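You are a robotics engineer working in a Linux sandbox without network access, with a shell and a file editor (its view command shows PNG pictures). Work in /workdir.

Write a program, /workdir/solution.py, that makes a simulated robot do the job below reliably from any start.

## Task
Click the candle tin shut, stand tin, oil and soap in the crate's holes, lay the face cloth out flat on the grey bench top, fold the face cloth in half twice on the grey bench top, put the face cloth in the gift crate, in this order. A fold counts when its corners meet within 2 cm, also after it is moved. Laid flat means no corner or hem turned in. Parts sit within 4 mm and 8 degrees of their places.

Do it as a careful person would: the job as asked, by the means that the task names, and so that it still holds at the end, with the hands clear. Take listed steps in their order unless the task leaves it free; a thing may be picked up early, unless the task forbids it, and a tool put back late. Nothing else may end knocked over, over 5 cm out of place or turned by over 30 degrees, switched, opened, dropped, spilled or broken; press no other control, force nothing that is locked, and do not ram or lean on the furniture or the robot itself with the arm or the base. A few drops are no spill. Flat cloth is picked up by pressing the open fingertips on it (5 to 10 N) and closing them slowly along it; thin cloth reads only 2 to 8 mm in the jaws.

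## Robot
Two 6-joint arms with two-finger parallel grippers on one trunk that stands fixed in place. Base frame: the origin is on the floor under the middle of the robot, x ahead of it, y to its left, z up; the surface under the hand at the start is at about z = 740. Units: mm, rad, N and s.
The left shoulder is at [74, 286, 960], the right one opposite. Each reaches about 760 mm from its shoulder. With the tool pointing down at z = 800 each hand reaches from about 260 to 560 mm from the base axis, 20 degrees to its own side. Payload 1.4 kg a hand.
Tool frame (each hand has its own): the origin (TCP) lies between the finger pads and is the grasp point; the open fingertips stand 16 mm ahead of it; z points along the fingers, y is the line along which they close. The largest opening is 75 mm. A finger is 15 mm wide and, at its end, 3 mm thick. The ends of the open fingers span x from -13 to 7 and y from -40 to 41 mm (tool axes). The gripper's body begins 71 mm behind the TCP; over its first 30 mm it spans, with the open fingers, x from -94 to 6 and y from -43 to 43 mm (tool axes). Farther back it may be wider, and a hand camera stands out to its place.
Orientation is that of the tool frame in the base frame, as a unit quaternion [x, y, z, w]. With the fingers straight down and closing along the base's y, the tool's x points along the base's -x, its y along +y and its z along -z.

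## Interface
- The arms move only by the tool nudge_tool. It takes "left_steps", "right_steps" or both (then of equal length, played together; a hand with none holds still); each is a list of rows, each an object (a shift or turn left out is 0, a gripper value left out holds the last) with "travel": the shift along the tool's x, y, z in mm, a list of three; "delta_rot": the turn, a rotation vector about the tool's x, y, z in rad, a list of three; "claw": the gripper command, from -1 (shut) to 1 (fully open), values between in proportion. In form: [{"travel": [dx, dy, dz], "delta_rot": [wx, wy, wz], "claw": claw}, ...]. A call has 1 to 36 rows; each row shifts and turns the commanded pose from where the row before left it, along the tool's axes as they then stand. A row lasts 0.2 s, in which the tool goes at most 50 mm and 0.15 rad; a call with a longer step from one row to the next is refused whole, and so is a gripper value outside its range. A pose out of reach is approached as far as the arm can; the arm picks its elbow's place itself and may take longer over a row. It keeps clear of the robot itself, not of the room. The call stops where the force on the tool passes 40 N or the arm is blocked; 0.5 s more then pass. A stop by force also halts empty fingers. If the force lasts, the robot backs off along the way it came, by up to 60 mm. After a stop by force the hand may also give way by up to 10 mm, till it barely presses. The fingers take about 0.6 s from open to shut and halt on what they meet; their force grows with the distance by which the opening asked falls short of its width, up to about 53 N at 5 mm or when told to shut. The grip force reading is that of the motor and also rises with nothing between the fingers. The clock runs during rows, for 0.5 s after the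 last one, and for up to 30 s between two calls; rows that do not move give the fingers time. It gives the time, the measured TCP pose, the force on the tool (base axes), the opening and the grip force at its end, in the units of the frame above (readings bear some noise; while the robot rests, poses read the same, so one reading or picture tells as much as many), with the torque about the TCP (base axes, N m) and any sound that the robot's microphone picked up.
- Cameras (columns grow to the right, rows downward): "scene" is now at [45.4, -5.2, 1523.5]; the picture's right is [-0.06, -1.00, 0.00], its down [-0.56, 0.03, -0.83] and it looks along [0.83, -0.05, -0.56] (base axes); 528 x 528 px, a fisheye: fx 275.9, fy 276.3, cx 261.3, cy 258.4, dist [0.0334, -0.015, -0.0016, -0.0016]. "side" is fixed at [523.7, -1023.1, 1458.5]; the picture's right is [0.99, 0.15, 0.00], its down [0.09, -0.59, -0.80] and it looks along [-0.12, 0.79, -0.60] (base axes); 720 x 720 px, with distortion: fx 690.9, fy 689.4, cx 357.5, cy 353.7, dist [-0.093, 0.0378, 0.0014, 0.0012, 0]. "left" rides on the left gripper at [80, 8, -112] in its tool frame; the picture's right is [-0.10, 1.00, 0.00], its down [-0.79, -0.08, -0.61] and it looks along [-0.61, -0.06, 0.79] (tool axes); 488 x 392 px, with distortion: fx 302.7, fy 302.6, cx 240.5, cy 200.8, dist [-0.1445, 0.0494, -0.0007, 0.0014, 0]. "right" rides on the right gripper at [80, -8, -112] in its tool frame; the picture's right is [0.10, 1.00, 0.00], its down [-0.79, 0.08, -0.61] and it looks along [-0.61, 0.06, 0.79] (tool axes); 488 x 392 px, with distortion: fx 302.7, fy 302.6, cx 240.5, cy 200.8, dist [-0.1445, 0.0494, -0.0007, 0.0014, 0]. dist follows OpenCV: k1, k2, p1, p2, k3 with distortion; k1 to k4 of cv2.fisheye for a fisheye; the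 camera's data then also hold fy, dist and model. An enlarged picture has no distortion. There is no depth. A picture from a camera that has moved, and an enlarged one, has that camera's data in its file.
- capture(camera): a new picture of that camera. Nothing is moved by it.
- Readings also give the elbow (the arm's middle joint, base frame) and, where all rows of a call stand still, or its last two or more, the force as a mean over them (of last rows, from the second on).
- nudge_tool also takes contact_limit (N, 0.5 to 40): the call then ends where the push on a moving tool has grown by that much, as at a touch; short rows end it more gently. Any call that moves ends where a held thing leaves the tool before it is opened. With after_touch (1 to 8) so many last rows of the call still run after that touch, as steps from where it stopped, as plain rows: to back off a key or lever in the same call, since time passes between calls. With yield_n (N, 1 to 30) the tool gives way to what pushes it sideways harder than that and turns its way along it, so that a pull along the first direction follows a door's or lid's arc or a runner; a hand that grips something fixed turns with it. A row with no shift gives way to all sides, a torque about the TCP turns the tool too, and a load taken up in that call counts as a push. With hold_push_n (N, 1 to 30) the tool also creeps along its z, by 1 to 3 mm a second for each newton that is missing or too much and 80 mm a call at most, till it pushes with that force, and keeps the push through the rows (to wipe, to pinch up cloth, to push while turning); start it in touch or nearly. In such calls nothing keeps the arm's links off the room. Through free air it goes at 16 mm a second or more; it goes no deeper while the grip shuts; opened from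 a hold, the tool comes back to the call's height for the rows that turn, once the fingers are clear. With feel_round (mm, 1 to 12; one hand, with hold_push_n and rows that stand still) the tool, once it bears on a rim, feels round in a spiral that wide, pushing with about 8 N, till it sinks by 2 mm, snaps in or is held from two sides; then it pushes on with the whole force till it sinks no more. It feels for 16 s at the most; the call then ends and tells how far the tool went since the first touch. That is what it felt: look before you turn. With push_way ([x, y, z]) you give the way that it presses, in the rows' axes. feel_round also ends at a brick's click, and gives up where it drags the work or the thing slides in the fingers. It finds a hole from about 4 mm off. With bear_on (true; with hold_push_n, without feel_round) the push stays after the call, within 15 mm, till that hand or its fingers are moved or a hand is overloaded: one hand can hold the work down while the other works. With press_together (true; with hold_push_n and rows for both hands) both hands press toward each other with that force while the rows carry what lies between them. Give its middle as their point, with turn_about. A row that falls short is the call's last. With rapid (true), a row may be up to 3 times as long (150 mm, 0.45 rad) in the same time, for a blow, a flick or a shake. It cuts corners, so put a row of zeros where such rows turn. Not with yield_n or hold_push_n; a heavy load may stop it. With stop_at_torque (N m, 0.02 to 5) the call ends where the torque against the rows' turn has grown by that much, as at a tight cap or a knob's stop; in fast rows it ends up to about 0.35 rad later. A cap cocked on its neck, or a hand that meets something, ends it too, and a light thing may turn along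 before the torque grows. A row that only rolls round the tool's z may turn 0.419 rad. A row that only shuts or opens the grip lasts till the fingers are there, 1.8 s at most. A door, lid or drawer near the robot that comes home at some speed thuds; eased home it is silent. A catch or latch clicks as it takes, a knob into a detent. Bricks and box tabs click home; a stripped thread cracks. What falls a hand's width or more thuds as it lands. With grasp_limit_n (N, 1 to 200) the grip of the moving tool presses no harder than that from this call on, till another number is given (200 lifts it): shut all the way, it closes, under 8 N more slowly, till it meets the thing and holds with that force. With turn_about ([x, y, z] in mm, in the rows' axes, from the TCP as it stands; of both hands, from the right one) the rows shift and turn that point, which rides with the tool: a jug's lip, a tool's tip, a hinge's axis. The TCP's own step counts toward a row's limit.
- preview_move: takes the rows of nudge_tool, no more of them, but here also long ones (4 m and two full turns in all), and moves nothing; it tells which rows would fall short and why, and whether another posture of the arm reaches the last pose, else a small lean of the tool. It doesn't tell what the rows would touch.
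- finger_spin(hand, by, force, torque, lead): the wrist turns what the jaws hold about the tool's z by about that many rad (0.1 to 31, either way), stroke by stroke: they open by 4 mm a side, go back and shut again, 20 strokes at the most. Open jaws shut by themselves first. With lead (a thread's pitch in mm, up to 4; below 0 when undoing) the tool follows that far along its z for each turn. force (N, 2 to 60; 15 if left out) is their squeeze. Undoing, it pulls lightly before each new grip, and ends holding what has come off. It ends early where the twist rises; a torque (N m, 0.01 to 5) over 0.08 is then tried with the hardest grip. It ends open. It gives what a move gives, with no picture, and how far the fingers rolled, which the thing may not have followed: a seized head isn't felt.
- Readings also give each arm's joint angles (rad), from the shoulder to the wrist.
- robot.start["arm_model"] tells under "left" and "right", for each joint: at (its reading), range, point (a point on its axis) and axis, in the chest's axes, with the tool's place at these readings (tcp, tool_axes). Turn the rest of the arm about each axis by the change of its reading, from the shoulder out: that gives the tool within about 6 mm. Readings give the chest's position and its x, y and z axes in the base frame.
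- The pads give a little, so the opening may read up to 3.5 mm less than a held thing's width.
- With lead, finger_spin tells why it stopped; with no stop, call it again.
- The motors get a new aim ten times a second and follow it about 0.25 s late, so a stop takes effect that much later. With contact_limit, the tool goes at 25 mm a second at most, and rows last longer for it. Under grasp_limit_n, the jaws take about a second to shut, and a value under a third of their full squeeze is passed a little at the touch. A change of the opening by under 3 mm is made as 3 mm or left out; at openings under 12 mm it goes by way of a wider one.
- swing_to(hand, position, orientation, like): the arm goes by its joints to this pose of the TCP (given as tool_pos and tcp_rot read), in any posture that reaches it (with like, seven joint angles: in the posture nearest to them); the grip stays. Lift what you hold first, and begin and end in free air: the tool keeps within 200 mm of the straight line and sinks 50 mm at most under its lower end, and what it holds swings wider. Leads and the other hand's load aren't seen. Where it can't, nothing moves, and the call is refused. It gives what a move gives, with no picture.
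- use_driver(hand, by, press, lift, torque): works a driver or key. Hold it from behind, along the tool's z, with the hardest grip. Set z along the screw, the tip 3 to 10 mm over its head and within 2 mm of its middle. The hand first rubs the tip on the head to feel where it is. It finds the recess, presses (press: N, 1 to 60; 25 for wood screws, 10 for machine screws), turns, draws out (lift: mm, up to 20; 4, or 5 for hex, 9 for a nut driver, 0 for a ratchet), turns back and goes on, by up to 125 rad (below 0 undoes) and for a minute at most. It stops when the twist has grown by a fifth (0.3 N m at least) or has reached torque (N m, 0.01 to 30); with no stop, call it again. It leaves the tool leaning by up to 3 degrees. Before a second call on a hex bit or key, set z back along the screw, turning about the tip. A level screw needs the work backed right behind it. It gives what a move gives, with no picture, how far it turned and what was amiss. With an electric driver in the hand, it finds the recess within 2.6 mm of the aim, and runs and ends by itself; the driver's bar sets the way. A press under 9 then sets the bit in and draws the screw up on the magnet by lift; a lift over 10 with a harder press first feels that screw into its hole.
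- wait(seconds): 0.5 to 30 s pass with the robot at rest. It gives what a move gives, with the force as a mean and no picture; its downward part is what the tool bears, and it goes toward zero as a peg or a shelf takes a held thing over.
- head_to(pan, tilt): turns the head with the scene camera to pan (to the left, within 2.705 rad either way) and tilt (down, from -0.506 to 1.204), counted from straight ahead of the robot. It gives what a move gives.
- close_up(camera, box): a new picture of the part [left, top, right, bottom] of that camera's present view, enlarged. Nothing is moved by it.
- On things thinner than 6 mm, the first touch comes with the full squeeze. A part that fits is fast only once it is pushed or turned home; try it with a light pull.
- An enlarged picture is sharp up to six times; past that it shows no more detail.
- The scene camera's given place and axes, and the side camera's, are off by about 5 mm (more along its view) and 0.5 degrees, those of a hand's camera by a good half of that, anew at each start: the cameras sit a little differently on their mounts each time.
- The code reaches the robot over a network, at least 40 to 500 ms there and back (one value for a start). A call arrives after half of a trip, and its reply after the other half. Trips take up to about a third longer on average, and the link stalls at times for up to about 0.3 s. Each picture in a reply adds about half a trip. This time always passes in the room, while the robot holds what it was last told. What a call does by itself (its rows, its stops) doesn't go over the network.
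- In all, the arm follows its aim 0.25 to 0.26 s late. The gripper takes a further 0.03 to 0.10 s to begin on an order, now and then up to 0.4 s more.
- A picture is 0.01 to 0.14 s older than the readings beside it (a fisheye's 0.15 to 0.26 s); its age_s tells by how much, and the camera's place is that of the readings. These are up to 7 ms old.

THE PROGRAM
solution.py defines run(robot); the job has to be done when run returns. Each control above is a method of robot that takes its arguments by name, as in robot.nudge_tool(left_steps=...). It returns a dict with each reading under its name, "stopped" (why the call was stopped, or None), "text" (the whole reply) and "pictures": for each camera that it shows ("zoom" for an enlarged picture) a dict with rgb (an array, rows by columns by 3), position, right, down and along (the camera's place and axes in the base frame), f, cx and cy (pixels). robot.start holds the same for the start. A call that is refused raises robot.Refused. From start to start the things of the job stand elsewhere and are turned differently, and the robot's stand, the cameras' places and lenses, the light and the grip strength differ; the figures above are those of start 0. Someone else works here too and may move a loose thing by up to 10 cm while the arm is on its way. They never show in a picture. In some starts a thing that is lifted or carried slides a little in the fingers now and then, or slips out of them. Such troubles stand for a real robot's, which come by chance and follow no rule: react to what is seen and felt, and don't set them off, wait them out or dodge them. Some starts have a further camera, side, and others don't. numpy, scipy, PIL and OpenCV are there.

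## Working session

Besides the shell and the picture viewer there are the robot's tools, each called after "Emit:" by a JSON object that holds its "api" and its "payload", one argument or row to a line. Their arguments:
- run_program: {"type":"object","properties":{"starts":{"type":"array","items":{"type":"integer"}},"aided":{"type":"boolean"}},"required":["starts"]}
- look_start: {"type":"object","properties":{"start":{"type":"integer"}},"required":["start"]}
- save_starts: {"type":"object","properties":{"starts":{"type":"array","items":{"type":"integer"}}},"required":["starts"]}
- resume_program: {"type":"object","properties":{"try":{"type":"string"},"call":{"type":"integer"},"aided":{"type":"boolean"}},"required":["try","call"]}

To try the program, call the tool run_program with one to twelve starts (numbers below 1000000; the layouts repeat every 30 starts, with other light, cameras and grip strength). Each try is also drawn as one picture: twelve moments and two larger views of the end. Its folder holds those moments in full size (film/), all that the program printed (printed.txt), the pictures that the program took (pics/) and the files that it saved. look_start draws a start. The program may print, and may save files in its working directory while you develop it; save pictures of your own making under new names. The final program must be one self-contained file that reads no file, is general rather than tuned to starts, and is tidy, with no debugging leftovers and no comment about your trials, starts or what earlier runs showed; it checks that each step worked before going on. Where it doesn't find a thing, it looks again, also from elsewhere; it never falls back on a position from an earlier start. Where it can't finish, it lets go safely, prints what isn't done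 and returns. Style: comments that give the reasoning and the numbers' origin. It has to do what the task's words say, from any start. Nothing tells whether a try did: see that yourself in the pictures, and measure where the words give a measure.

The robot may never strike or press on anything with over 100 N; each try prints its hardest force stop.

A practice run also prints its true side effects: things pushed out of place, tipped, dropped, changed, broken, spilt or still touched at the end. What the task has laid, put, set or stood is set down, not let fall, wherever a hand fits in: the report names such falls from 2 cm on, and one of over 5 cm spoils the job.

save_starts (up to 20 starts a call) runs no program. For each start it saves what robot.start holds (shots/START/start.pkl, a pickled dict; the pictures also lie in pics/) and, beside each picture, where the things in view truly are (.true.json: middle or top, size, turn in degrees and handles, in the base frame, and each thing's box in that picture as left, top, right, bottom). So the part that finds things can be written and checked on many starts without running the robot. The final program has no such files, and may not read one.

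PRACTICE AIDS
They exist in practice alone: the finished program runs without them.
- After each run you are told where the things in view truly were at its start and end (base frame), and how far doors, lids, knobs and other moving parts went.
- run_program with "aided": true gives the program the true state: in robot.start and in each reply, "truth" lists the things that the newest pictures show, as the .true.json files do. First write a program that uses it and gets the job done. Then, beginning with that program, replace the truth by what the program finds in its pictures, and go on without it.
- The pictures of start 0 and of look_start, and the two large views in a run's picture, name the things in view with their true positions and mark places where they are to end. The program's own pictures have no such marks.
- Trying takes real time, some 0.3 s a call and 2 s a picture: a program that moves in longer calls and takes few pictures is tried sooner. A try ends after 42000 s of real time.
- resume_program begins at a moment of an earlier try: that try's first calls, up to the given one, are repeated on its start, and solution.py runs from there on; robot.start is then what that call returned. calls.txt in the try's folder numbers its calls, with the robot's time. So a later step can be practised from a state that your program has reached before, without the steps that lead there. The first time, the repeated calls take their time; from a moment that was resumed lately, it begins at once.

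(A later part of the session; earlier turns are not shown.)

```bash
cd /workdir && cat src/00* src/10_geometry.py src/15_things.py src/20_camera.py 2>/dev/null
```

```text
from collections import namedtuple
from functools import cached_property, lru_cache
from itertools import permutations, product

import cv2
import numpy as np
from numpy.linalg import inv
from scipy.ndimage import gaussian_filter1d
from scipy.optimize import least_squares
from scipy.spatial.transform import Rotation

# Units are mm, rad and N. Poses are 4 x 4 matrices in the base frame.
TABLE = 740.0                       # the bench top's height, from the task
UP = np.array([0.0, 0.0, 1.0])


class Trouble(Exception):
    """A step that did not work; the caller may look again and retry."""


class NoWay(Trouble):
    """A step for which no move could be planned."""


# ---------------------------------------------------------------- geometry

def turn(axis, angle):
    """Rotation matrices about x (0), y (1) or z (2), for any array of angles."""
    angle = np.asarray(angle, float)
    i, j = (axis + 1) % 3, (axis + 2) % 3
    R = np.zeros(angle.shape + (3, 3))
    R[..., axis, axis] = 1
    R[..., i, i] = R[..., j, j] = np.cos(angle)
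    R[..., j, i] = np.sin(angle)
    R[..., i, j] = -np.sin(angle)
    return R


def pose(p, R=np.eye(3)):
    p = np.asarray(p, float)
    T = np.zeros(np.broadcast_shapes(p.shape[:-1], R.shape[:-2]) + (4, 4))
    T[..., :3, :3], T[..., :3, 3], T[..., 3, 3] = R, p, 1
    return T


def standing(xy, yaw=0.0, z=TABLE):
    """The pose of an upright thing whose foot is at xy."""
    return pose(at_height(xy, z), turn(2, yaw))


def shifted(T, by):
    return pose(T[..., :3, 3] + by, T[..., :3, :3])


def apply(T, points):
    return np.asarray(points, float) @ np.swapaxes(T[..., :3, :3], -1, -2) + (
        T[..., None, :3, 3] if T.ndim > 2 else T[:3, 3])


def rotvec(R):
    return Rotation.from_matrix(R).as_rotvec()


def rotmat(v):
    angle = norm(v)[..., None, None]
    K = np.cross(np.eye(3), unit(v)[..., None, :])
    return np.eye(3) + np.sin(angle) * K + (1 - np.cos(angle)) * K @ K


def wrap(angle, period=2 * np.pi):
    return (angle + period / 2) % period - period / 2


def unit(v):
    return v / (np.linalg.norm(v, axis=-1, keepdims=True) + 1e-12)


def norm(v):
    return np.linalg.norm(v, axis=-1)


def bearing(v):
    return np.arctan2(v[..., 1], v[..., 0])


def heading(angle):
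    return np.stack([np.cos(angle), np.sin(angle)], -1)


def cross2(a, b):
    return a[..., 0] * b[..., 1] - a[..., 1] * b[..., 0]


def at_height(xy, z):
    xy = np.asarray(xy, float)[..., :2]
    return np.concatenate([xy, np.broadcast_to(z, xy.shape[:-1])[..., None]], -1)


def yaw_of(T):
    return bearing(T[..., :2, 0])


def lean_of(T):
    """The angle between a thing's own z and the vertical."""
    return np.arccos(np.clip(T[2, 2], -1, 1))


FINGERS_DOWN = np.diag([-1.0, 1.0, -1.0])


def tool(azimuth, tilt=0.0, lean=0.0):
    """A hand's orientation: fingers down, camera behind and looking towards `azimuth`; then the
    fingertips swung forward by `tilt` (the jaws stay level) and to the left by `lean`."""
    return turn(2, azimuth) @ turn(1, -np.asarray(tilt)) @ turn(0, lean) @ FINGERS_DOWN


def tool_angles(R):
    M = R @ FINGERS_DOWN
    return np.array([np.arctan2(M[1, 0], M[0, 0]), np.arcsin(M[2, 0]), np.arctan2(M[2, 1], M[2, 2])])


# -------------------------------------------------------------- kinematics
# Link sizes and joint ranges are those of robot.start["arm_model"], taken at the posture with the
# upper arm upright and the fingers down. `side` is +1 for the left arm and -1 for the right.
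UPPER_ARM = 264.0
FOREARM = np.array([245.0, 0.0, 60.0])
WRIST_DROP = 74.0                           # from the wrist's pitch axis to its centre
WRIST_TO_TCP = np.array([-44.0, 0.0, -166.3])
# The elbow is straight at 0.24 rad; stopping at 0.42 keeps away from that singularity.
JOINT_RANGE = np.array([[-2.583, 3.019], [-1.536, 2.059], [0.42, 3.054],
                        [-1.536, 1.536], [0.035, 3.107], [-2.059, 2.059]])


def arm_base(side):
    return np.array([60.0, 300.0 * side, 960.0])


def forward(side, q):
    """The poses of shoulder, elbow, forearm's end and TCP at the joint angles q."""
    q = np.moveaxis(np.asarray(q, float), -1, 0)
    base = pose(arm_base(side), turn(2, -side * q[0]))
    shoulder = base @ pose([20, 0, 0], turn(1, q[1]))
    elbow = shoulder @ pose([0, 0, UPPER_ARM], turn(1, q[2] - np.pi / 2))
    wrist = elbow @ pose(FOREARM, turn(1, q[3] - np.pi / 2))
    flange = wrist @ pose([0, 0, -WRIST_DROP], turn(0, side * (q[4] - np.pi / 2)) @ turn(2, side * q[5]))
    return shoulder, elbow, wrist, flange @ pose(WRIST_TO_TCP, FINGERS_DOWN)


def inverse(side, T):
    """Joint angles for TCP poses, elbow up. Out of reach, the elbow's angle leaves its range."""
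    R = T[..., :3, :3] @ FINGERS_DOWN
    centre = T[..., :3, 3] - R @ WRIST_TO_TCP - arm_base(side)
    swing = bearing(centre)
    M = turn(2, -swing) @ R
    pitch = np.arctan2(M[..., 0, 2], M[..., 2, 2])
    out = norm(centre[..., :2]) - 20 + WRIST_DROP * np.sin(pitch)
    up = centre[..., 2] + WRIST_DROP * np.cos(pitch)
    a, b, wanted = UPPER_ARM, norm(FOREARM), np.hypot(out, up)
    d = np.clip(wanted, 20, a + b - 1e-6)
    q1 = np.pi / 2 - np.arctan2(up, out) - np.arccos((a * a + d * d - b * b) / (2 * a * d))
    q2 = np.pi + np.arctan2(FOREARM[2], FOREARM[0]) - np.arccos((a * a + b * b - d * d) / (2 * a * b))
    q2 = q2 - np.maximum(wanted - d, 0) / 1000
    return np.stack([-side * swing, q1, q2, pitch - q1 - q2 + np.pi,
                     np.pi / 2 + side * np.arcsin(np.clip(-M[..., 1, 2], -1, 1)),
                     side * np.arctan2(M[..., 1, 0], M[..., 1, 1])], -1)


# ------------------------------------------------------------------ shapes
# The gripper in its tool frame: the task's figures, with the finger's taper read off a side view.
# A finger's front edge is at x = 6; by height z, where its back edge lies and how thick it is.
FINGER_Z = np.array([-66.0, -56.0, -44.0, -32.0, -10.0, 16.0])
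FINGER_BACK = np.array([-94.0, -94.0, -62.0, -48.0, -28.0, -6.0])
FINGER_THICK = np.array([25.0, 25.0, 21.0, 16.0, 7.0, 3.0])
FINGERTIP = 16.0
WIDE_OPEN = 75.0


@lru_cache
def hand_spheres(side, opening):
    """Spheres (x, y, z, radius) that cover the hand, in the tool frame."""
    rows = []
    for z in (14.5, 7, -2, -12, -22, -33, -45, -56):
        back, thick = np.interp(z, FINGER_Z, FINGER_BACK), np.interp(z, FINGER_Z, FINGER_THICK)
        r = thick / 2
        for x in np.linspace(6 - r, back + r, max(2, int((6 - back) / max(thick, 7)) + 1)):
            rows += [(x, s * (opening / 2 + r), z, r) for s in (-1, 1)]
    rows += [(x, y, -77, 14) for x in (-6, -31, -56, -82) for y in (-31, -10, 10, 31)]
    rows += [(-44, 0, z, 31) for z in (-105, -135, -165)] + [(-80, 0, -98, 18)]
    rows += [(x, 6 * side, -119, 8) for x in (0, 20, 40, 60)] + [(84, 8 * side, -118, 19)]
    return np.array(rows)


def hand_hulls(opening):
    """The corners of convex pieces that cover the hand, in the tool frame."""
    hulls = [[(x, y, z) for x in (6, -94) for y in (-45, 45) for z in (-68, -101)]]
    for side in (-1, 1):
        slices = [[(x, side * (opening / 2 + y), z) for x in (6, back) for y in (0, thick)]
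                  for z, back, thick in zip(FINGER_Z, FINGER_BACK, FINGER_THICK)]
        hulls += [a + b for a, b in zip(slices, slices[1:])]
    return np.array(hulls, float)


def moved_spheres(T, spheres):
    centres = apply(T, spheres[:, :3])
    return np.concatenate([centres, np.broadcast_to(spheres[:, 3:], centres.shape[:-1] + (1,))], -1)


def link_spheres(side, T):
    """Spheres that cover the upper arm (the first four), the forearm and the wrist's motors."""
    shoulder, elbow, wrist, _ = forward(side, inverse(side, T))
    upper = np.array([(0, 0, z, 40) for z in (60, 130, 200, 264)], float)
    fore = np.array([(x, 0, 55, 42) for x in (30, 85, 140, 195, 245)], float)
    motors = np.array([(20, 0, -30, 42), (60, 0, -74, 38), (80, 0, -74, 36)], float)
    return np.concatenate([moved_spheres(shoulder, upper), moved_spheres(elbow, fore),
                           moved_spheres(wrist, motors)], -2)


def solid(T, x=(0, 0), y=(0, 0), z=(0, 0), radius=0.0):
    """An upright box with rounded sides, given by its extents in the frame T; with extents of
    zero in x and y it is a cylinder."""
    centre = apply(T, [np.mean(x), np.mean(y), 0])
    return np.array([centre[0], centre[1], yaw_of(T), (x[1] - x[0]) / 2, (y[1] - y[0]) / 2, radius,
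                     centre[2] + z[0], centre[2] + z[1]])


def distance(points, solids):
    """From each point to the nearest of the solids; below zero inside one."""
    nearest = np.full(points.shape[:-1], 1e4)
    for x, y, yaw, half_x, half_y, radius, low, high in solids:
        dx, dy, c, s = points[..., 0] - x, points[..., 1] - y, np.cos(yaw), np.sin(yaw)
        a, b = abs(c * dx + s * dy) - half_x, abs(c * dy - s * dx) - half_y
        a = np.hypot(np.maximum(a, 0), np.maximum(b, 0)) + np.minimum(np.maximum(a, b), 0) - radius
        b = np.maximum(low - points[..., 2], points[..., 2] - high)
        nearest = np.minimum(nearest, np.hypot(np.maximum(a, 0), np.maximum(b, 0))
                             + np.minimum(np.maximum(a, b), 0))
    return nearest


def gap(spheres, solids):
    return (distance(spheres[..., :3], solids) - spheres[..., 3]).min(-1)


def gap_between(a, b):
    """The least gap between two sets of spheres."""
    p, q = a[..., :3], b[..., :3]
    d2 = (p ** 2).sum(-1)[..., :, None] + (q ** 2).sum(-1)[..., None, :] - 2 * p @ np.swapaxes(q, -1, -2)
    return (np.sqrt(abs(d2)) - a[..., :, None, 3] - b[..., None, :, 3]).min((-1, -2))


# The robot's own shoulder plate and mast, measured in its head camera's picture.
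OWN_BODY = [solid(np.eye(4), (-65, 162), (-402, 402), (850, 895)),
            solid(pose([-30, 0, 0]), z=(895, 1500), radius=30)]


# ------------------------------------------------------------------ things

def ring(radius, z, at=(0, 0), n=48):
    return at_height(at + radius * heading(np.arange(n) * 2 * np.pi / n), z)


def rectangle(half_x, half_y, z, at=(0, 0)):
    return at_height(at + np.array([(-1, -1), (1, -1), (1, 1), (-1, 1)]) * (half_x, half_y), z)


def rounded_cube(size, r):
    grid = np.stack(np.meshgrid(*[(0, 0.4, 1)] * 3), -1).reshape(-1, 3)[1:]
    corner = size / 2 - r + r * unit(grid)
    return np.vstack([corner * (a, b, c) for a in (-1, 1) for b in (-1, 1) for c in (-1, 1)]) + UP * size / 2


def along_loop(corners, spacing):
    """Evenly spaced points on a closed polygon, and its direction at each."""
    sides = np.roll(corners, -1, 0) - corners
    ends = np.cumsum(norm(sides))
    n = max(int(ends[-1] / spacing), 8)
    at = (np.arange(n) + 0.5) * ends[-1] / n
    i = np.searchsorted(ends, at)
    return corners[i] + sides[i] - unit(sides[i]) * (ends[i] - at)[:, None], unit(sides[i])


class Thing:
    """A rigid thing; its frame is at the middle of its foot. `hulls` are its convex pieces, which
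    make its outline in a picture, and `lines` the closed edges that may show within that outline."""

    def __init__(self, name, colour, hulls, lines=(), square=False):
        self.name, self.colour, self.hulls, self.lines, self.square = name, colour, hulls, lines, square
        corners = np.vstack(hulls)
        self.radius, self.height = corners[:, 0].max(), corners[:, 2].max()
        self.middle = UP * self.height / 2

    def bodies(self, T):
        return [apply(T, hull) for hull in self.hulls]

    def solids(self, T):
        r = self.radius
        if self.square:
            return [solid(T, (-r, r), (-r, r), (0, self.height))]
        if lean_of(T) > 0.6:
            return [solid(standing(T[:2, 3], bearing(T[:2, 2]), T[2, 3]), (0, self.height), (-r, r), (-r, r))]
        return [solid(T, z=(0, self.height), radius=r)]

    def spheres(self):
        reach = self.radius * (1.3 if self.square else 1.0) - 3
        centres = np.vstack([ring(reach, z, n=12) for z in (3, self.height / 2, self.height - 3)])
        return np.c_[centres, np.full(len(centres), 3.0)]


class Crate(Thing):
    """The crate's x points from the cloth's bay to the block with the holes."""
    X, Y, RIM, WALL, FLOOR = 142.0, 102.0, 40.0, 6.0, 5.0
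    BLOCK_X, BLOCK_TOP = 60.0, 22.0

    def __init__(self):
        x, y, w, top = self.X, self.Y, self.WALL, self.BLOCK_TOP
        block = rectangle((x - w - self.BLOCK_X) / 2, y - w, top, ((x - w + self.BLOCK_X) / 2, 0))
        lines = [rectangle(x, y, self.RIM), rectangle(x - w, y - w, self.RIM), block,
                 ring(27.75, top, HOLES["tin"]), ring(14.75, top, HOLES["oil"]),
                 rectangle(17.8, 17.8, top, HOLES["soap"])]
        super().__init__("crate", "wood", [np.vstack([rectangle(x, y, 0), lines[0]])], lines)

    def solids(self, T):
        x, y, w, high = self.X, self.Y, self.WALL, (0, self.RIM)
        return [solid(T, (-x, x), (-y, y), (0, self.FLOOR)),
                solid(T, (self.BLOCK_X, x), (-y, y), (0, self.BLOCK_TOP)),
                solid(T, (-x, w - x), (-y, y), high), solid(T, (x - w, x), (-y, y), high),
                solid(T, (-x, x), (-y, w - y), high), solid(T, (-x, x), (y - w, y), high)]


# All sizes, and the holes' places in the crate's frame, were measured in enlarged pictures.
# The holes leave 0.75 mm all round each thing.
HOLES = {"tin": np.array([98.0, 60.0]), "oil": np.array([98.0, -7.0]), "soap": np.array([98.0, -66.0])}
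CRATE = Crate()
BAY = np.array([(CRATE.BLOCK_X - CRATE.X + CRATE.WALL) / 2, 0.0, CRATE.FLOOR])
LID_SEAT = 40.0                     # the height of the lid's rim on the shut tin
TIN_BODY = np.vstack([ring(26.1, 0), ring(26.85, 0.8), ring(26.85, 40.3)])
LID_SKIN = np.vstack([ring(27.7, 0), ring(27.7, 12.1), ring(26.8, 13.0)])
LID = Thing("lid", "copper", [LID_SKIN])
OPEN_TIN = Thing("open tin", "copper", [TIN_BODY, np.vstack([ring(25, 40), ring(25, 50)])], [ring(25, 50)])
TIN = Thing("tin", "copper", [TIN_BODY, LID_SKIN + UP * LID_SEAT])
OIL = Thing("oil", "blue", [np.vstack([ring(12.9, 0), ring(13.9, 1), ring(13.9, 51.5), ring(11.4, 56.5)]),
                            np.vstack([ring(9.8, 62), ring(9.8, 75.2), ring(9, 76)])])
SOAP = Thing("soap", "green", [rounded_cube(34, 2.1)], square=True)
BENCH = np.array([265.0, 540.0])    # half its depth and length; its frame's x points to the wall
BENCH_TOP = Thing("bench", "grey", [rectangle(*BENCH, 0)])


# ----------------------------------------------------------------- cameras
# Hue range (degrees) and least strength of each colour, in log-chroma about the bench's grey:
# that takes out the cameras' casts and the shading.
COLOURS = {"pink": (-25, 12, 0.2), "copper": (14, 44, 0.3), "wood": (30, 56, 0.25),
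           "dark copper": (14, 31, 0.4), "green": (58, 125, 0.16), "blue": (-165, -110, 0.3)}


def camera_pose(picture):
    return pose(picture["position"], np.array([picture["right"], picture["down"], picture["along"]], float).T)


def depth_in(mask):
    """Each pixel's distance from the outside of a mask."""
    return cv2.distanceTransform(mask.astype(np.uint8), cv2.DIST_L2, 5)


def grown(mask, pixels):
    return depth_in(~mask) <= pixels


def blobs(mask):
    """The connected parts of a mask as (area, centre, label), largest first, and the labels' image."""
    n, labels, stats, centres = cv2.connectedComponentsWithStats(mask.astype(np.uint8))
    return sorted([(stats[i, 4], centres[i], i) for i in range(1, n)], key=lambda b: -b[0]), labels


def painted(outlines, shape):
    mask = np.zeros(shape, np.uint8)
    for corners in outlines:
        hull = cv2.convexHull(np.clip(corners, -2e4, 2e4).astype(np.float32))
        cv2.fillConvexPoly(mask, np.round(hull * 8).astype(np.int32), 1, shift=3)
    return mask > 0


class View:
    """A picture with the true pose T of its camera, whose axes are right, down and along.
    `screens` are convex bodies, each given by its corners, that hide what lies behind them."""

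    def __init__(self, picture, T, bench=None, screens=()):
        self.rgb = np.asarray(picture["rgb"], np.float32)
        self.shape, self.size = self.rgb.shape[:2], np.array(self.rgb.shape[1::-1])
        self.focal = np.array([picture["f"], picture.get("fy", picture["f"])], float)
        self.centre = np.array([picture["cx"], picture["cy"]]) - 0.5       # from a pixel's corner to its middle
        self.fisheye = picture.get("model") == "fisheye"
        k = np.asarray(picture.get("dist", np.zeros(5)), float)
        self.radial = np.r_[k[[3, 2, 1, 0]] if self.fisheye else k[[4, 1, 0]], 1]
        self.tangential = np.zeros(2) if self.fisheye else k[[3, 2]]
        self.T, self.bench, self.screens = T, bench, list(screens)

    @property
    def eye(self):
        return self.T[:3, 3]

    def distort(self, xy):
        r2 = np.minimum((xy ** 2).sum(-1, keepdims=True), 2.5)      # the polynomial holds only so far out
        return xy * (np.polyval(self.radial, r2) + 2 * (xy @ self.tangential)[..., None]) + self.tangential * r2

    def pixels(self, points):
        local = (np.asarray(points, float) - self.eye) @ self.T[:3, :3]
        if self.fisheye:
            xy = unit(local[..., :2]) * np.arctan2(norm(local[..., :2]), local[..., 2])[..., None]
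        else:
            xy = local[..., :2] / np.maximum(local[..., 2:], 1.0)
        return self.distort(xy) * self.focal + self.centre

    def rays(self, pixels):
        seen = (np.asarray(pixels, float) - self.centre) / self.focal
        xy = seen.copy()
        for _ in range(8):
            xy += seen - self.distort(xy)
        local = at_height(unit(xy) * np.sin(norm(xy))[..., None], np.cos(norm(xy))) if self.fisheye \
            else unit(at_height(xy, 1.0))
        return local @ self.T[:3, :3].T

    def on_level(self, pixels, z):
        rays = self.rays(pixels)
        return self.eye + rays * (z - self.eye[2]) / np.minimum(rays[..., 2:], -1e-2)

    def scale(self, point):
        """Pixels per mm at a point."""
        return min(norm(self.pixels(point + self.T[:3, 0]) - self.pixels(point)), self.focal[0] / 50)

    def box(self, point, half):
        """The part of the picture, of the picture's own shape, with `half` mm to both sides of a point."""
        reach = min(half * self.scale(point) / self.size[0], 0.49) * self.size
        centre = np.clip(self.pixels(point), reach + 1, self.size - reach - 1)
        return np.r_[centre - reach, centre + reach]

    def within(self, pixels, margin=3):
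        return ((pixels >= margin) & (pixels <= self.size - 1 - margin)).all(-1)

    def sample(self, image, pixels):
        grid = pixels.reshape(-1, pixels.shape[-2], 2).astype(np.float32)
        values = cv2.remap(np.asarray(image, np.float32), grid[..., 0], grid[..., 1], cv2.INTER_LINEAR,
                           borderMode=cv2.BORDER_REPLICATE)
        return values.reshape(pixels.shape[:-1] + image.shape[2:])

    def silhouette(self, bodies):
        return painted([self.pixels(corners) for corners in bodies], self.shape)

    def over_bench(self, margin):
        """The mask of the pixels that look at the bench top, widened by `margin` mm."""
        if self.bench is None:
            return np.ones(self.shape, bool)
        n = self.size // 4
        grid = np.stack(np.meshgrid(np.arange(n[0]), np.arange(n[1])), -1) * 4 + 1.5
        beyond = (abs(apply(inv(self.bench), self.on_level(grid, TABLE))[..., :2]) - BENCH).max(-1)
        return cv2.resize(beyond.astype(np.float32), tuple(self.size)) < margin

    @cached_property
    def screened(self):
        return grown(self.silhouette(self.screens), 4)

    @cached_property
    def tones(self):
        """Hue, strength of colour and lightness, each against the bench's grey."""
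        smooth = cv2.GaussianBlur(self.rgb, (0, 0), 0.8)
        r, g, b = np.moveaxis(np.log(smooth + 8), -1, 0)
        chroma, light = np.dstack([r - (g + b) / 2, 0.866 * (g - b)]), smooth.mean(2)
        dull = (norm(chroma) < 0.25) & (light > 50) & (light < 175)
        top = dull & self.over_bench(-10) & ~self.screened
        dull = top if top.sum() > 1500 else dull
        if dull.any():
            chroma, light = chroma - np.median(chroma[dull], 0), light / np.median(light[dull])
        return np.degrees(bearing(chroma)), norm(chroma), light

    def mask(self, colour):
        hue, strength, light = self.tones
        if colour == "grey":
            found = (strength < 0.15) & (light > 0.6) & (light < 1.4)
        elif colour == "cream":
            found = (strength < 0.45) & (light > 1.5) & (hue > 20) & (hue < 130)
        elif colour == "black":
            found = light < 0.4
        else:
            low, high, least = COLOURS[colour]
            found = (hue > low) & (hue < high) & (strength > least)
        return found & ~self.screened

    def hidden(self, points, solids):
        """Which points lie outside the picture, behind a screen or behind one of the solids."""
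        pixels = self.pixels(points)
        steps = np.r_[2:100:3, 100:260:10][:, None, None]       # a crate's wall is 6 mm thick
        sight = points + np.minimum(steps, norm(self.eye - points)[:, None]) * unit(self.eye - points)
        return (~self.within(pixels) | (self.sample(self.screened, pixels) > 0)
                | (distance(sight, solids).min(0) < -0.3))


# ------------------------------------------------- finding things in a view

def slide(view, evidence, bodies, reach):
    """Slides the silhouette of `bodies` by up to `reach` pixels to where the evidence (+1 for the
    thing's colour, -1 for bare bench) fills it and ends round it. Gives the shift and the score."""
    outlines = [np.clip(view.pixels(corners), -400, 900) for corners in bodies]
    low, high = np.vstack(outlines).min(0), np.vstack(outlines).max(0)
    rim, reach = max(2, int(0.1 * (high - low).min())), int(reach) + 1
    low, high = low.astype(int) - rim - 1, high.astype(int) + rim + 2
    inside = painted([o - low for o in outlines], tuple((high - low)[::-1]))
    template = np.float32((1.5 * inside - 0.5 * grown(inside, rim)) / max(inside.sum(), 1))
    window = cv2.warpAffine(evidence.astype(np.float32), np.c_[np.eye(2), reach - low],
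                            tuple(high - low + 2 * reach))
    _, score, _, at = cv2.minMaxLoc(cv2.matchTemplate(window, template, cv2.TM_CCORR))
    return np.array(at, float) - reach, score


def slide_onto(view, evidence, thing, T, reach):
    """The pose, level with T and within about `reach` mm of it, that suits the evidence best."""
    score = 0.0
    for share in (1.0, 0.25):       # twice, since the silhouette changes with the place
        middle = apply(T, thing.middle)
        shift, score = slide(view, evidence, thing.bodies(T), min(share * reach * view.scale(middle), 150))
        T = shifted(T, view.on_level(view.pixels(middle) + shift, middle[2]) - middle)
    return T, score


def edges_of(view, thing, T):
    """Points on a thing's edges in its own frame, their directions, and which are on its outline.
    The outline runs so that the thing lies to its right in the picture."""
    spacing = max(1.2, 5 / view.scale(T[:3, 3]), thing.radius / 25)
    hulls = []
    for hull in thing.hulls:
        pixels = view.pixels(apply(T, hull)) if not view.fisheye else apply(inv(view.T) @ T, hull)
        if view.fisheye:
            pixels = 300 * pixels[:, :2] / pixels[:, 2:]
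        hulls.append(hull[cv2.convexHull(pixels.astype(np.float32), returnPoints=False)[:, 0]])
    outlines = [cv2.convexHull(view.pixels(apply(T, hull)).astype(np.float32)) for hull in hulls]
    pieces = []
    for k, corners in enumerate(hulls + list(thing.lines)):
        points, ways = along_loop(corners, spacing)
        keep = np.ones(len(points), bool)
        if k < len(hulls):
            for other in outlines[:k] + outlines[k + 1:]:
                keep &= [cv2.pointPolygonTest(other, tuple(map(float, p)), False) < 0
                         for p in view.pixels(apply(T, points))]
        pieces.append((points[keep], ways[keep], np.full(keep.sum(), k < len(hulls))))
    return [np.concatenate(column) for column in zip(*pieces)]


def edge_offsets(view, evidence, pixels, normals, outer, window):
    """How far along each normal the nearest strong edge lies, and how clear it is: where the
    evidence drops, or, without it, where the picture changes. On an outline the change of colour
    counts for more than that of lightness, which shadows and the bench's edge have too."""
    image = view.rgb if evidence is None else 60 * evidence
    steps = np.arange(-3 * window - 2, 3 * window + 2.1, 0.5)
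    sideways = normals[:, ::-1] * (1, -1)
    profiles = np.mean([view.sample(image, (pixels + s * sideways)[:, None] + steps[:, None] * normals[:, None])
                        for s in (-1.5, -0.5, 0.5, 1.5)], 0)
    slope = gaussian_filter1d(profiles, 1.5, axis=1, order=1)
    if evidence is None:
        strength = norm(slope - 0.75 * outer[:, None, None] * slope.mean(-1, keepdims=True)) / np.sqrt(3)
    else:
        strength = np.maximum(-slope, 0)
    weights = strength ** 3 * np.exp(-0.5 * (steps / window) ** 2) + 1e-9
    total = weights.sum(1)
    return weights @ steps / total, total / (total + 30)        # half weight at about 2 levels a step


# A pose, the share of the visible edge points that agree with it, and its covariance.
Fit = namedtuple("Fit", "T share covariance")


def fit_edges(view, thing, T, spread, solids=(), evidence=None, window=4.0):
    """Refines a pose until the thing's edges lie on those of the picture. `spread` tells how far
    it may shift along (mm) and turn about (rad) its own axes. The wide first rounds follow the
    outline in `evidence`."""
    spread = np.maximum(np.asarray(spread, float), 1e-5)
    centre = pose(thing.middle)

    def moved(x):
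        return T @ centre @ pose(x[..., :3], rotmat(x[..., 3:])) @ inv(centre)

    x = np.zeros(6)
    windows = [w for w in (20, 13, 8, 5, 4, 3, 2.5, 2, 1.5, 1.5, 1.2, 1, 1, 1) if w <= window]
    for w in windows:
        now, rough = moved(x), evidence is not None and w > 2.5
        points, ways, outer = edges_of(view, thing, now)
        own = thing.solids(now) if thing is CRATE else []
        keep = ~view.hidden(apply(now, points), list(solids) + own) & (outer | (not rough))
        if keep.sum() < 10:
            return Fit(now, 0.0, np.diag(spread ** 2))
        points, ways, outer = points[keep], ways[keep], outer[keep]
        pixels = view.pixels(apply(now, points))
        normals = unit(view.pixels(apply(now, points + 0.1 * ways)) - pixels)[:, ::-1] * (1, -1)
        offsets, clear = edge_offsets(view, evidence if rough else None, pixels, normals, outer, w)
        nudged = view.pixels(apply(moved(x + np.diag(spread) * 1e-3), points))
        J = ((nudged - pixels) * normals).sum(-1).T * 1e3
        step = np.zeros(6)
        for _ in range(5):
            # Neighbouring points err alike, so each counts as if it were off by the window's width.
            weights = clear / (1 + ((offsets - J @ step) / (0.5 * w)) ** 2) / w ** 2
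            doubt = inv((J.T * weights) @ J + np.eye(6))
            step = doubt @ ((J.T * weights) @ offsets - x / spread)
        x += step * spread
        share = np.mean(clear * (abs(offsets - J @ step) < 0.7))
    show(view, apply(moved(x), points), thing.name, share)  #D
    return Fit(moved(x), share, doubt * spread * spread[:, None])


def plan_view(view, image, centre, half, cell, z=TABLE):
    """An image as seen from straight above: rows run along x, columns along y."""
    steps = np.arange(-half, half + cell / 2, cell)
    grid = at_height(np.stack(np.meshgrid(steps, steps, indexing="ij"), -1) + centre[:2], z)
    pixels = view.pixels(grid)
    values = view.sample(image, pixels)
    return (values.T * view.within(pixels, 0).T).T, grid


def best_rectangle(scores, grid, half):
    """The pose of the rectangle with these half sizes that holds the most of a plan view's scores."""
    cell, middle = norm(grid[0, 1] - grid[0, 0]), (len(grid) - 1) / 2
    size = tuple(int(2 * h / cell) // 2 * 2 + 1 for h in half[::-1])
    tries = []
    for yaw in np.radians(np.arange(-90, 90, 2.0)):
        R = turn(2, yaw)[:2, :2]
        back = np.c_[R.T, middle - R.T @ (middle, middle)]
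        turned = cv2.warpAffine(scores.astype(np.float32), back, scores.shape,
                                flags=cv2.WARP_INVERSE_MAP | cv2.INTER_LINEAR)
        _, score, _, at = cv2.minMaxLoc(cv2.blur(turned, size, borderType=cv2.BORDER_CONSTANT))
        tries.append((score, yaw, grid.mean((0, 1))[:2] + R @ (np.array(at[::-1]) - middle) * cell))
    score, yaw, xy = max(tries, key=lambda t: t[0])
    return standing(xy, yaw), score
```

```bash
cd /workdir && cat src/30_robot.py
```

```text
# --------------------------------------------------------------- the robot
ROW_TRAVEL, ROW_TURN, CALL_ROWS = 44.0, 0.135, 36       # a little under a row's limits
CLEARANCE = 22.0                                        # kept from everything on the way


def slight(x):
    """The pose made of a small shift x[:3] and turn x[3:]."""
    return pose(x[..., :3], rotmat(x[..., 3:]))


def slightness(T):
    return np.concatenate([T[..., :3, 3], rotvec(T[..., :3, :3])], -1)


def between(A, B, n):
    """n poses in a straight line from A (left out) to B."""
    s = np.arange(1, n + 1)[:, None] / n
    return pose(A[:3, 3] + s * (B - A)[:3, 3], A[:3, :3] @ rotmat(s * rotvec(A[:3, :3].T @ B[:3, :3])))


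def rows_needed(A, B, step):
    return np.maximum(norm((B - A)[..., :3, 3]) / step,
                      norm(rotvec(np.swapaxes(A[..., :3, :3], -1, -2) @ B[..., :3, :3])) / ROW_TURN)


def claw_for(opening):
    return float(np.clip(2 * opening / WIDE_OPEN - 1, -1, 1))


class Arm:
    """What an arm's motors read and where it truly is. The two differ by `errors`: an offset of
    each joint (6), a shift of the arm's foot (3) and a shift and turn of its camera (6)."""

    def __init__(self, name, side, start):
        self.name, self.side, self.errors = name, side, np.zeros(15)
        self.note(start)
        self.lens = start["pictures"][name]
        self.given_mount = inv(self.read) @ camera_pose(self.lens)
        self.held, self.grip = None, None       # a thing in the fingers, and its pose in the tool frame

    def note(self, reply):
        self.read = pose(reply[self.name + "_tool_pos"], Rotation.from_quat(reply[self.name + "_tcp_rot"]).as_matrix())
        self.opening, self.force = reply[self.name + "_grip_width"], np.array(reply[self.name + "_force"])

    def true(self, read, errors):
        return shifted(forward(self.side, inverse(self.side, read) + errors[:6])[-1], errors[6:9])

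    def joints(self, T):
        """The readings at which the TCP is truly at T."""
        return inverse(self.side, shifted(T, -self.errors[6:9])) - self.errors[:6]

    def at_joints(self, q):
        return shifted(forward(self.side, q + self.errors[:6])[-1], self.errors[6:9])

    @property
    def T(self):
        return self.true(self.read, self.errors)

    @property
    def mount(self):
        return self.given_mount @ slight(self.errors[9:])

    @property
    def rest(self):
        """Beside the robot, where the arm hides nothing from the head camera."""
        way = 1.4 * self.side
        return pose(arm_base(self.side) + at_height(200 * heading(way), 40), tool(way, 0.1))

    def slack(self, T):
        """How far (rad) the joints stay from their stops at T; below zero it is out of reach."""
        q = self.joints(T)
        return np.minimum(q - JOINT_RANGE[:, 0], JOINT_RANGE[:, 1] - q).min(-1)

    def hand(self, opening=None):
        """Spheres that cover the hand and what it holds, in the tool frame."""
        spheres = hand_spheres(self.side, self.opening if opening is None else opening)
        return np.vstack([spheres, moved_spheres(self.grip, self.held.spheres())]) if self.held else spheres

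    def links(self, T):
        return link_spheres(self.side, shifted(T, -self.errors[6:9])) + np.r_[self.errors[6:9], 0]

    def body(self, T, opening=None):
        return np.concatenate([self.links(T), moved_spheres(T, self.hand(opening))], -2)


class Rig:
    """The robot, and what it knows of the room: the bench, and the places of the things on it."""

    def __init__(self, robot):
        self.robot = robot
        self.arms = [Arm("left", 1, robot.start), Arm("right", -1, robot.start)]
        self.head_error, self.head_picture = np.zeros(6), None
        self.bench, self.places, self.cloth = None, {}, []
        self.tin_shut, self.crate_home = False, None        # where the crate stood before it was slid
        self.time, self.truth, self.start = 0.0, robot.start.get("truth"), robot.start  #D
        DEBUG["rig"] = self  #D

    def other(self, arm):
        return self.arms[arm is self.arms[0]]

    def note(self, reply):
        for arm in self.arms:
            arm.note(reply)
        self.time, self.reply, self.truth = reply["time_s"], reply, reply.get("truth")  #D
        return reply

    # Pictures

    def picture(self, camera, box=None):
        if box is None:
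            reply = self.robot.capture(camera=camera)
        else:
            reply = self.robot.close_up(camera=camera, box=[float(b) for b in box])
        self.truth = reply.get("truth")  #D
        return reply["pictures"][camera if box is None else "zoom"]

    def head_view(self, picture):
        return View(picture, camera_pose(picture) @ slight(self.head_error), self.bench)

    def overview(self):
        self.head_picture = self.picture("scene")
        return self.head_view(self.head_picture)

    def close_view(self, point, half):
        """The head camera's enlarged picture of `half` mm all round a point."""
        return self.head_view(self.picture("scene", self.head_view(self.head_picture).box(point, half)))

    def hand_view(self, arm, box=None):
        picture = self.picture(arm.name, box)
        arm.read = camera_pose(picture) @ inv(arm.given_mount)
        return View(picture, arm.T @ arm.mount, self.bench, [apply(arm.T, h) for h in hand_hulls(arm.opening)])

    def hand_close_view(self, arm, point, half):
        """A hand camera's enlarged picture of `half` mm all round a point."""
        return self.hand_view(arm, View(arm.lens, arm.T @ arm.mount).box(point, half))

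    # Room

    def furniture(self):
        x, y = BENCH
        return [solid(self.bench, (-x, x), (-y, y), (-60, 0)), self.wall()]

    def wall(self):
        """It stands right behind the bench."""
        return solid(self.bench, (BENCH[0], 900), (-2000, 2000), (-700, 900))

    def things(self, but=()):
        return [s for thing, T in self.places.items() if thing not in but for s in thing.solids(T)]

    def room(self, arm, T, opening=None, beside=None, solids=None):
        """The least gap that an arm, with its TCP at T, keeps from the room (or the given solids),
        the robot's body and the other arm (whose TCP is at `beside`)."""
        body, other = arm.body(T, opening), self.other(arm)
        solids = self.furniture() + self.things() + self.cloth if solids is None else solids
        gaps = [gap(body, solids), gap(body[..., 4:, :], OWN_BODY), gap_between(body[..., :3, :], body[..., 12:, :]),
                apart(arm, T, other, other.T if beside is None else beside, opening)]
        return np.min(gaps, 0)

    # Motion

    def play(self, tracks, claws=None, **options):
        """Takes each hand through its true poses, one a row. Tells whether the robot stopped early."""
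        steps = {}
        for arm, track in tracks.items():
            aims = np.concatenate([arm.read[None], forward(arm.side, arm.joints(np.asarray(track)))[-1]])
            moves = inv(aims[:-1]) @ aims[1:]
            steps[arm.name + "_steps"] = rows = [
                {"travel": m[:3, 3].tolist(), "delta_rot": rotvec(m[:3, :3]).tolist()} for m in moves]
            for row, claw in zip(rows, [] if claws is None else claws):
                if claw is not None:
                    row["claw"] = float(claw)
        for first in range(0, len(rows), CALL_ROWS):
            reply = self.note(self.robot.nudge_tool(
                **{key: value[first:first + CALL_ROWS] for key, value in steps.items()}, **options))
            short = [key for key in reply if "out of reach" in key]
            if reply["stopped"] or short:
                log("   stop:", (reply["stopped"] or "")[:90], short, apart(self.arms[0], self.arms[0].T, self.arms[1], self.arms[1].T))  #D
                return True
        return False

    def move(self, goals, step=ROW_TRAVEL, opening=None, rest=0, **options):
        """Takes each hand in straight lines through its goal or list of goals, `step` mm a row,
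        and lets it rest for so many rows. Tells whether the robot stopped early."""
        ways = {arm: np.concatenate([arm.T[None], np.reshape(goal, (-1, 4, 4))]) for arm, goal in goals.items()}
        counts = np.ceil(np.max([rows_needed(w[:-1], w[1:], step) for w in ways.values()], 0) + 1e-6).astype(int)
        tracks = {arm: np.concatenate([between(A, B, n) for A, B, n in zip(w, w[1:], counts)] + [w[-1:]] * rest)
                  for arm, w in ways.items()}
        return self.play(tracks, [None if opening is None else claw_for(opening)], **options)

    def still(self, arms, claws, **options):
        """Rows that only work the fingers, or push."""
        rows = [{} if claw is None else {"claw": float(claw)} for claw in claws]
        return self.note(self.robot.nudge_tool(**{arm.name + "_steps": rows for arm in arms}, **options))

    def route(self, arm, start, goal, opening, beside):
        """Joint angles that lead to a goal, clear of everything; the shortest of straight, raised
        and random ways, or None. Near its ends a way may be as tight as they are."""
        ends = np.array([start, goal])
        low, high = JOINT_RANGE.T
        q0, q1 = arm.joints(ends)
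        rng = np.random.default_rng(0)

        def raised(T, up):
            return np.clip(arm.joints(shifted(T, UP * up)), low + 0.05, high - 0.05)

        ways = [[q0, raised(start, a), raised(goal, b), q1] for a in (0, 40, 90, 150) for b in (0, 40, 90, 150)]
        for _ in range(80):
            a, b = raised(start, rng.uniform(0, 90)), raised(goal, rng.uniform(0, 90))
            via = a + (b - a) * rng.uniform(0.2, 0.8) + rng.normal(0, 0.3, 6) - (0, 0.3, 0, 0, 0, 0)
            ways.append([q0, a, np.clip(via, low + 0.05, high - 0.05), b, q1])
        tight = np.minimum(self.room(arm, ends, opening, beside), CLEARANCE) - 2
        fallback, shortfall = None, CLEARANCE / 2
        for way in sorted(ways, key=lambda w: norm(np.diff(w, axis=0) * (3, 3, 2, 1, 1, 1)).sum()):
            fine = np.vstack([np.linspace(a, b, int(abs(b - a).max() / 0.02) + 2) for a, b in zip(way, way[1:])])
            T = arm.at_joints(fine[::2])
            wanted = (tight[:, None] + 0.3 * norm(T[:, :3, 3] - ends[:, None, :3, 3])).min(0)
            room = self.room(arm, T, opening, beside)
            short = (np.minimum(wanted, CLEARANCE) - room).max()
            if short <= 0:
                return fine
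            if short < shortfall and room.min() >= min(tight.min(), CLEARANCE / 2):
                fallback, shortfall = fine, short
        return fallback

    def timed(self, arm, q, rows=0, step=ROW_TRAVEL):
        """One pose a row along joint angles, over at least so many rows."""
        T = arm.at_joints(q)
        gone = np.r_[0, np.cumsum(rows_needed(T[:-1], T[1:], step) + 1e-9)]
        at = np.linspace(0, gone[-1], max(rows, int(gone[-1]) + 1) + 1)[1:]
        return arm.at_joints(np.stack([np.interp(at, gone, column) for column in q.T], -1))

    def together(self, goals, opening, step):
        """Tracks on which both hands go to their goals at once, or None."""
        ways = {arm: self.route(arm, arm.T, T, opening, self.other(arm).rest) for arm, T in goals.items()}
        if any(q is None for q in ways.values()):
            return None
        rows = max(len(self.timed(arm, q, 0, step)) for arm, q in ways.items())
        (a, A), (b, B) = tracks = [(arm, self.timed(arm, q, rows, step)) for arm, q in ways.items()]
        gaps = apart(a, np.r_[a.T[None], A], b, np.r_[b.T[None], B], opening)
        return [dict(tracks)] if gaps.min() > min(CLEARANCE, gaps[0] - 3, gaps[-1] - 3) else None

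    def in_turn(self, legs, opening, step):
        """Tracks for a list of (arm, goal), one after the other, or None."""
        at, batches = {arm: arm.T for arm in self.arms}, []
        for arm, goal in legs:
            other = self.other(arm)
            if apart(arm, goal, other, at[other], opening) < 3:
                return None
            q = self.route(arm, at[arm], goal, opening, at[other])
            if q is None:
                return None
            at[arm] = goal
            batches.append({arm: self.timed(arm, q, 0, step)})
        return batches

    def travel(self, goals, opening=None, step=ROW_TRAVEL):
        """Takes hands to their goals through free air: together where they keep apart, else in
        turn, and with a hand that is in the way sent to its rest first."""
        goals = {arm: T for arm, T in goals.items() if rows_needed(arm.T, T, step) > 0.3 or opening is not None}
        if not goals:
            return
        width = max([arm.opening for arm in goals] + [opening or 0])
        orders = [list(legs) for legs in permutations(goals.items())]
        orders += [[(self.other(legs[0][0]), self.other(legs[0][0]).rest)] + legs for legs in orders]
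        batches = self.together(goals, width, step) if len(goals) == 2 else None
        for legs in orders:
            batches = batches or self.in_turn(legs, width, step)
        if not batches:
            raise Trouble("no clear way for the arms")
        for tracks in batches:
            if self.play(tracks, [claw_for(opening)] if opening is not None and set(tracks) <= set(goals) else None):
                raise Trouble("an arm was stopped on its way")

    def park(self, *arms):
        self.travel({arm: arm.rest for arm in arms or self.arms})


def apart(a, A, b, B, opening=None):
    """The gap between two arms with their TCPs at A and B. Their links count as 25 mm thicker,
    since the robot itself halts arms that come near each other."""
    def body(arm, T, hand):
        return np.concatenate([arm.links(T) + (0, 0, 0, 12.5), moved_spheres(T, hand)], -2)

    shape = np.broadcast_shapes(A.shape, B.shape)
    A, B = (np.broadcast_to(T, shape).reshape(-1, 4, 4) for T in (A, B))
    rough = np.array([(-15, 0, -35, 95), (-50, 0, -100, 75), (65, 0, -118, 48)])
    gaps = gap_between(body(a, A, rough), body(b, B, rough))
    for i in np.nonzero(gaps < CLEARANCE)[0]:
        gaps[i] = gap_between(body(a, A[i], a.hand(opening)), body(b, B[i], b.hand(opening)))
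    return gaps.reshape(shape[:-2])
```

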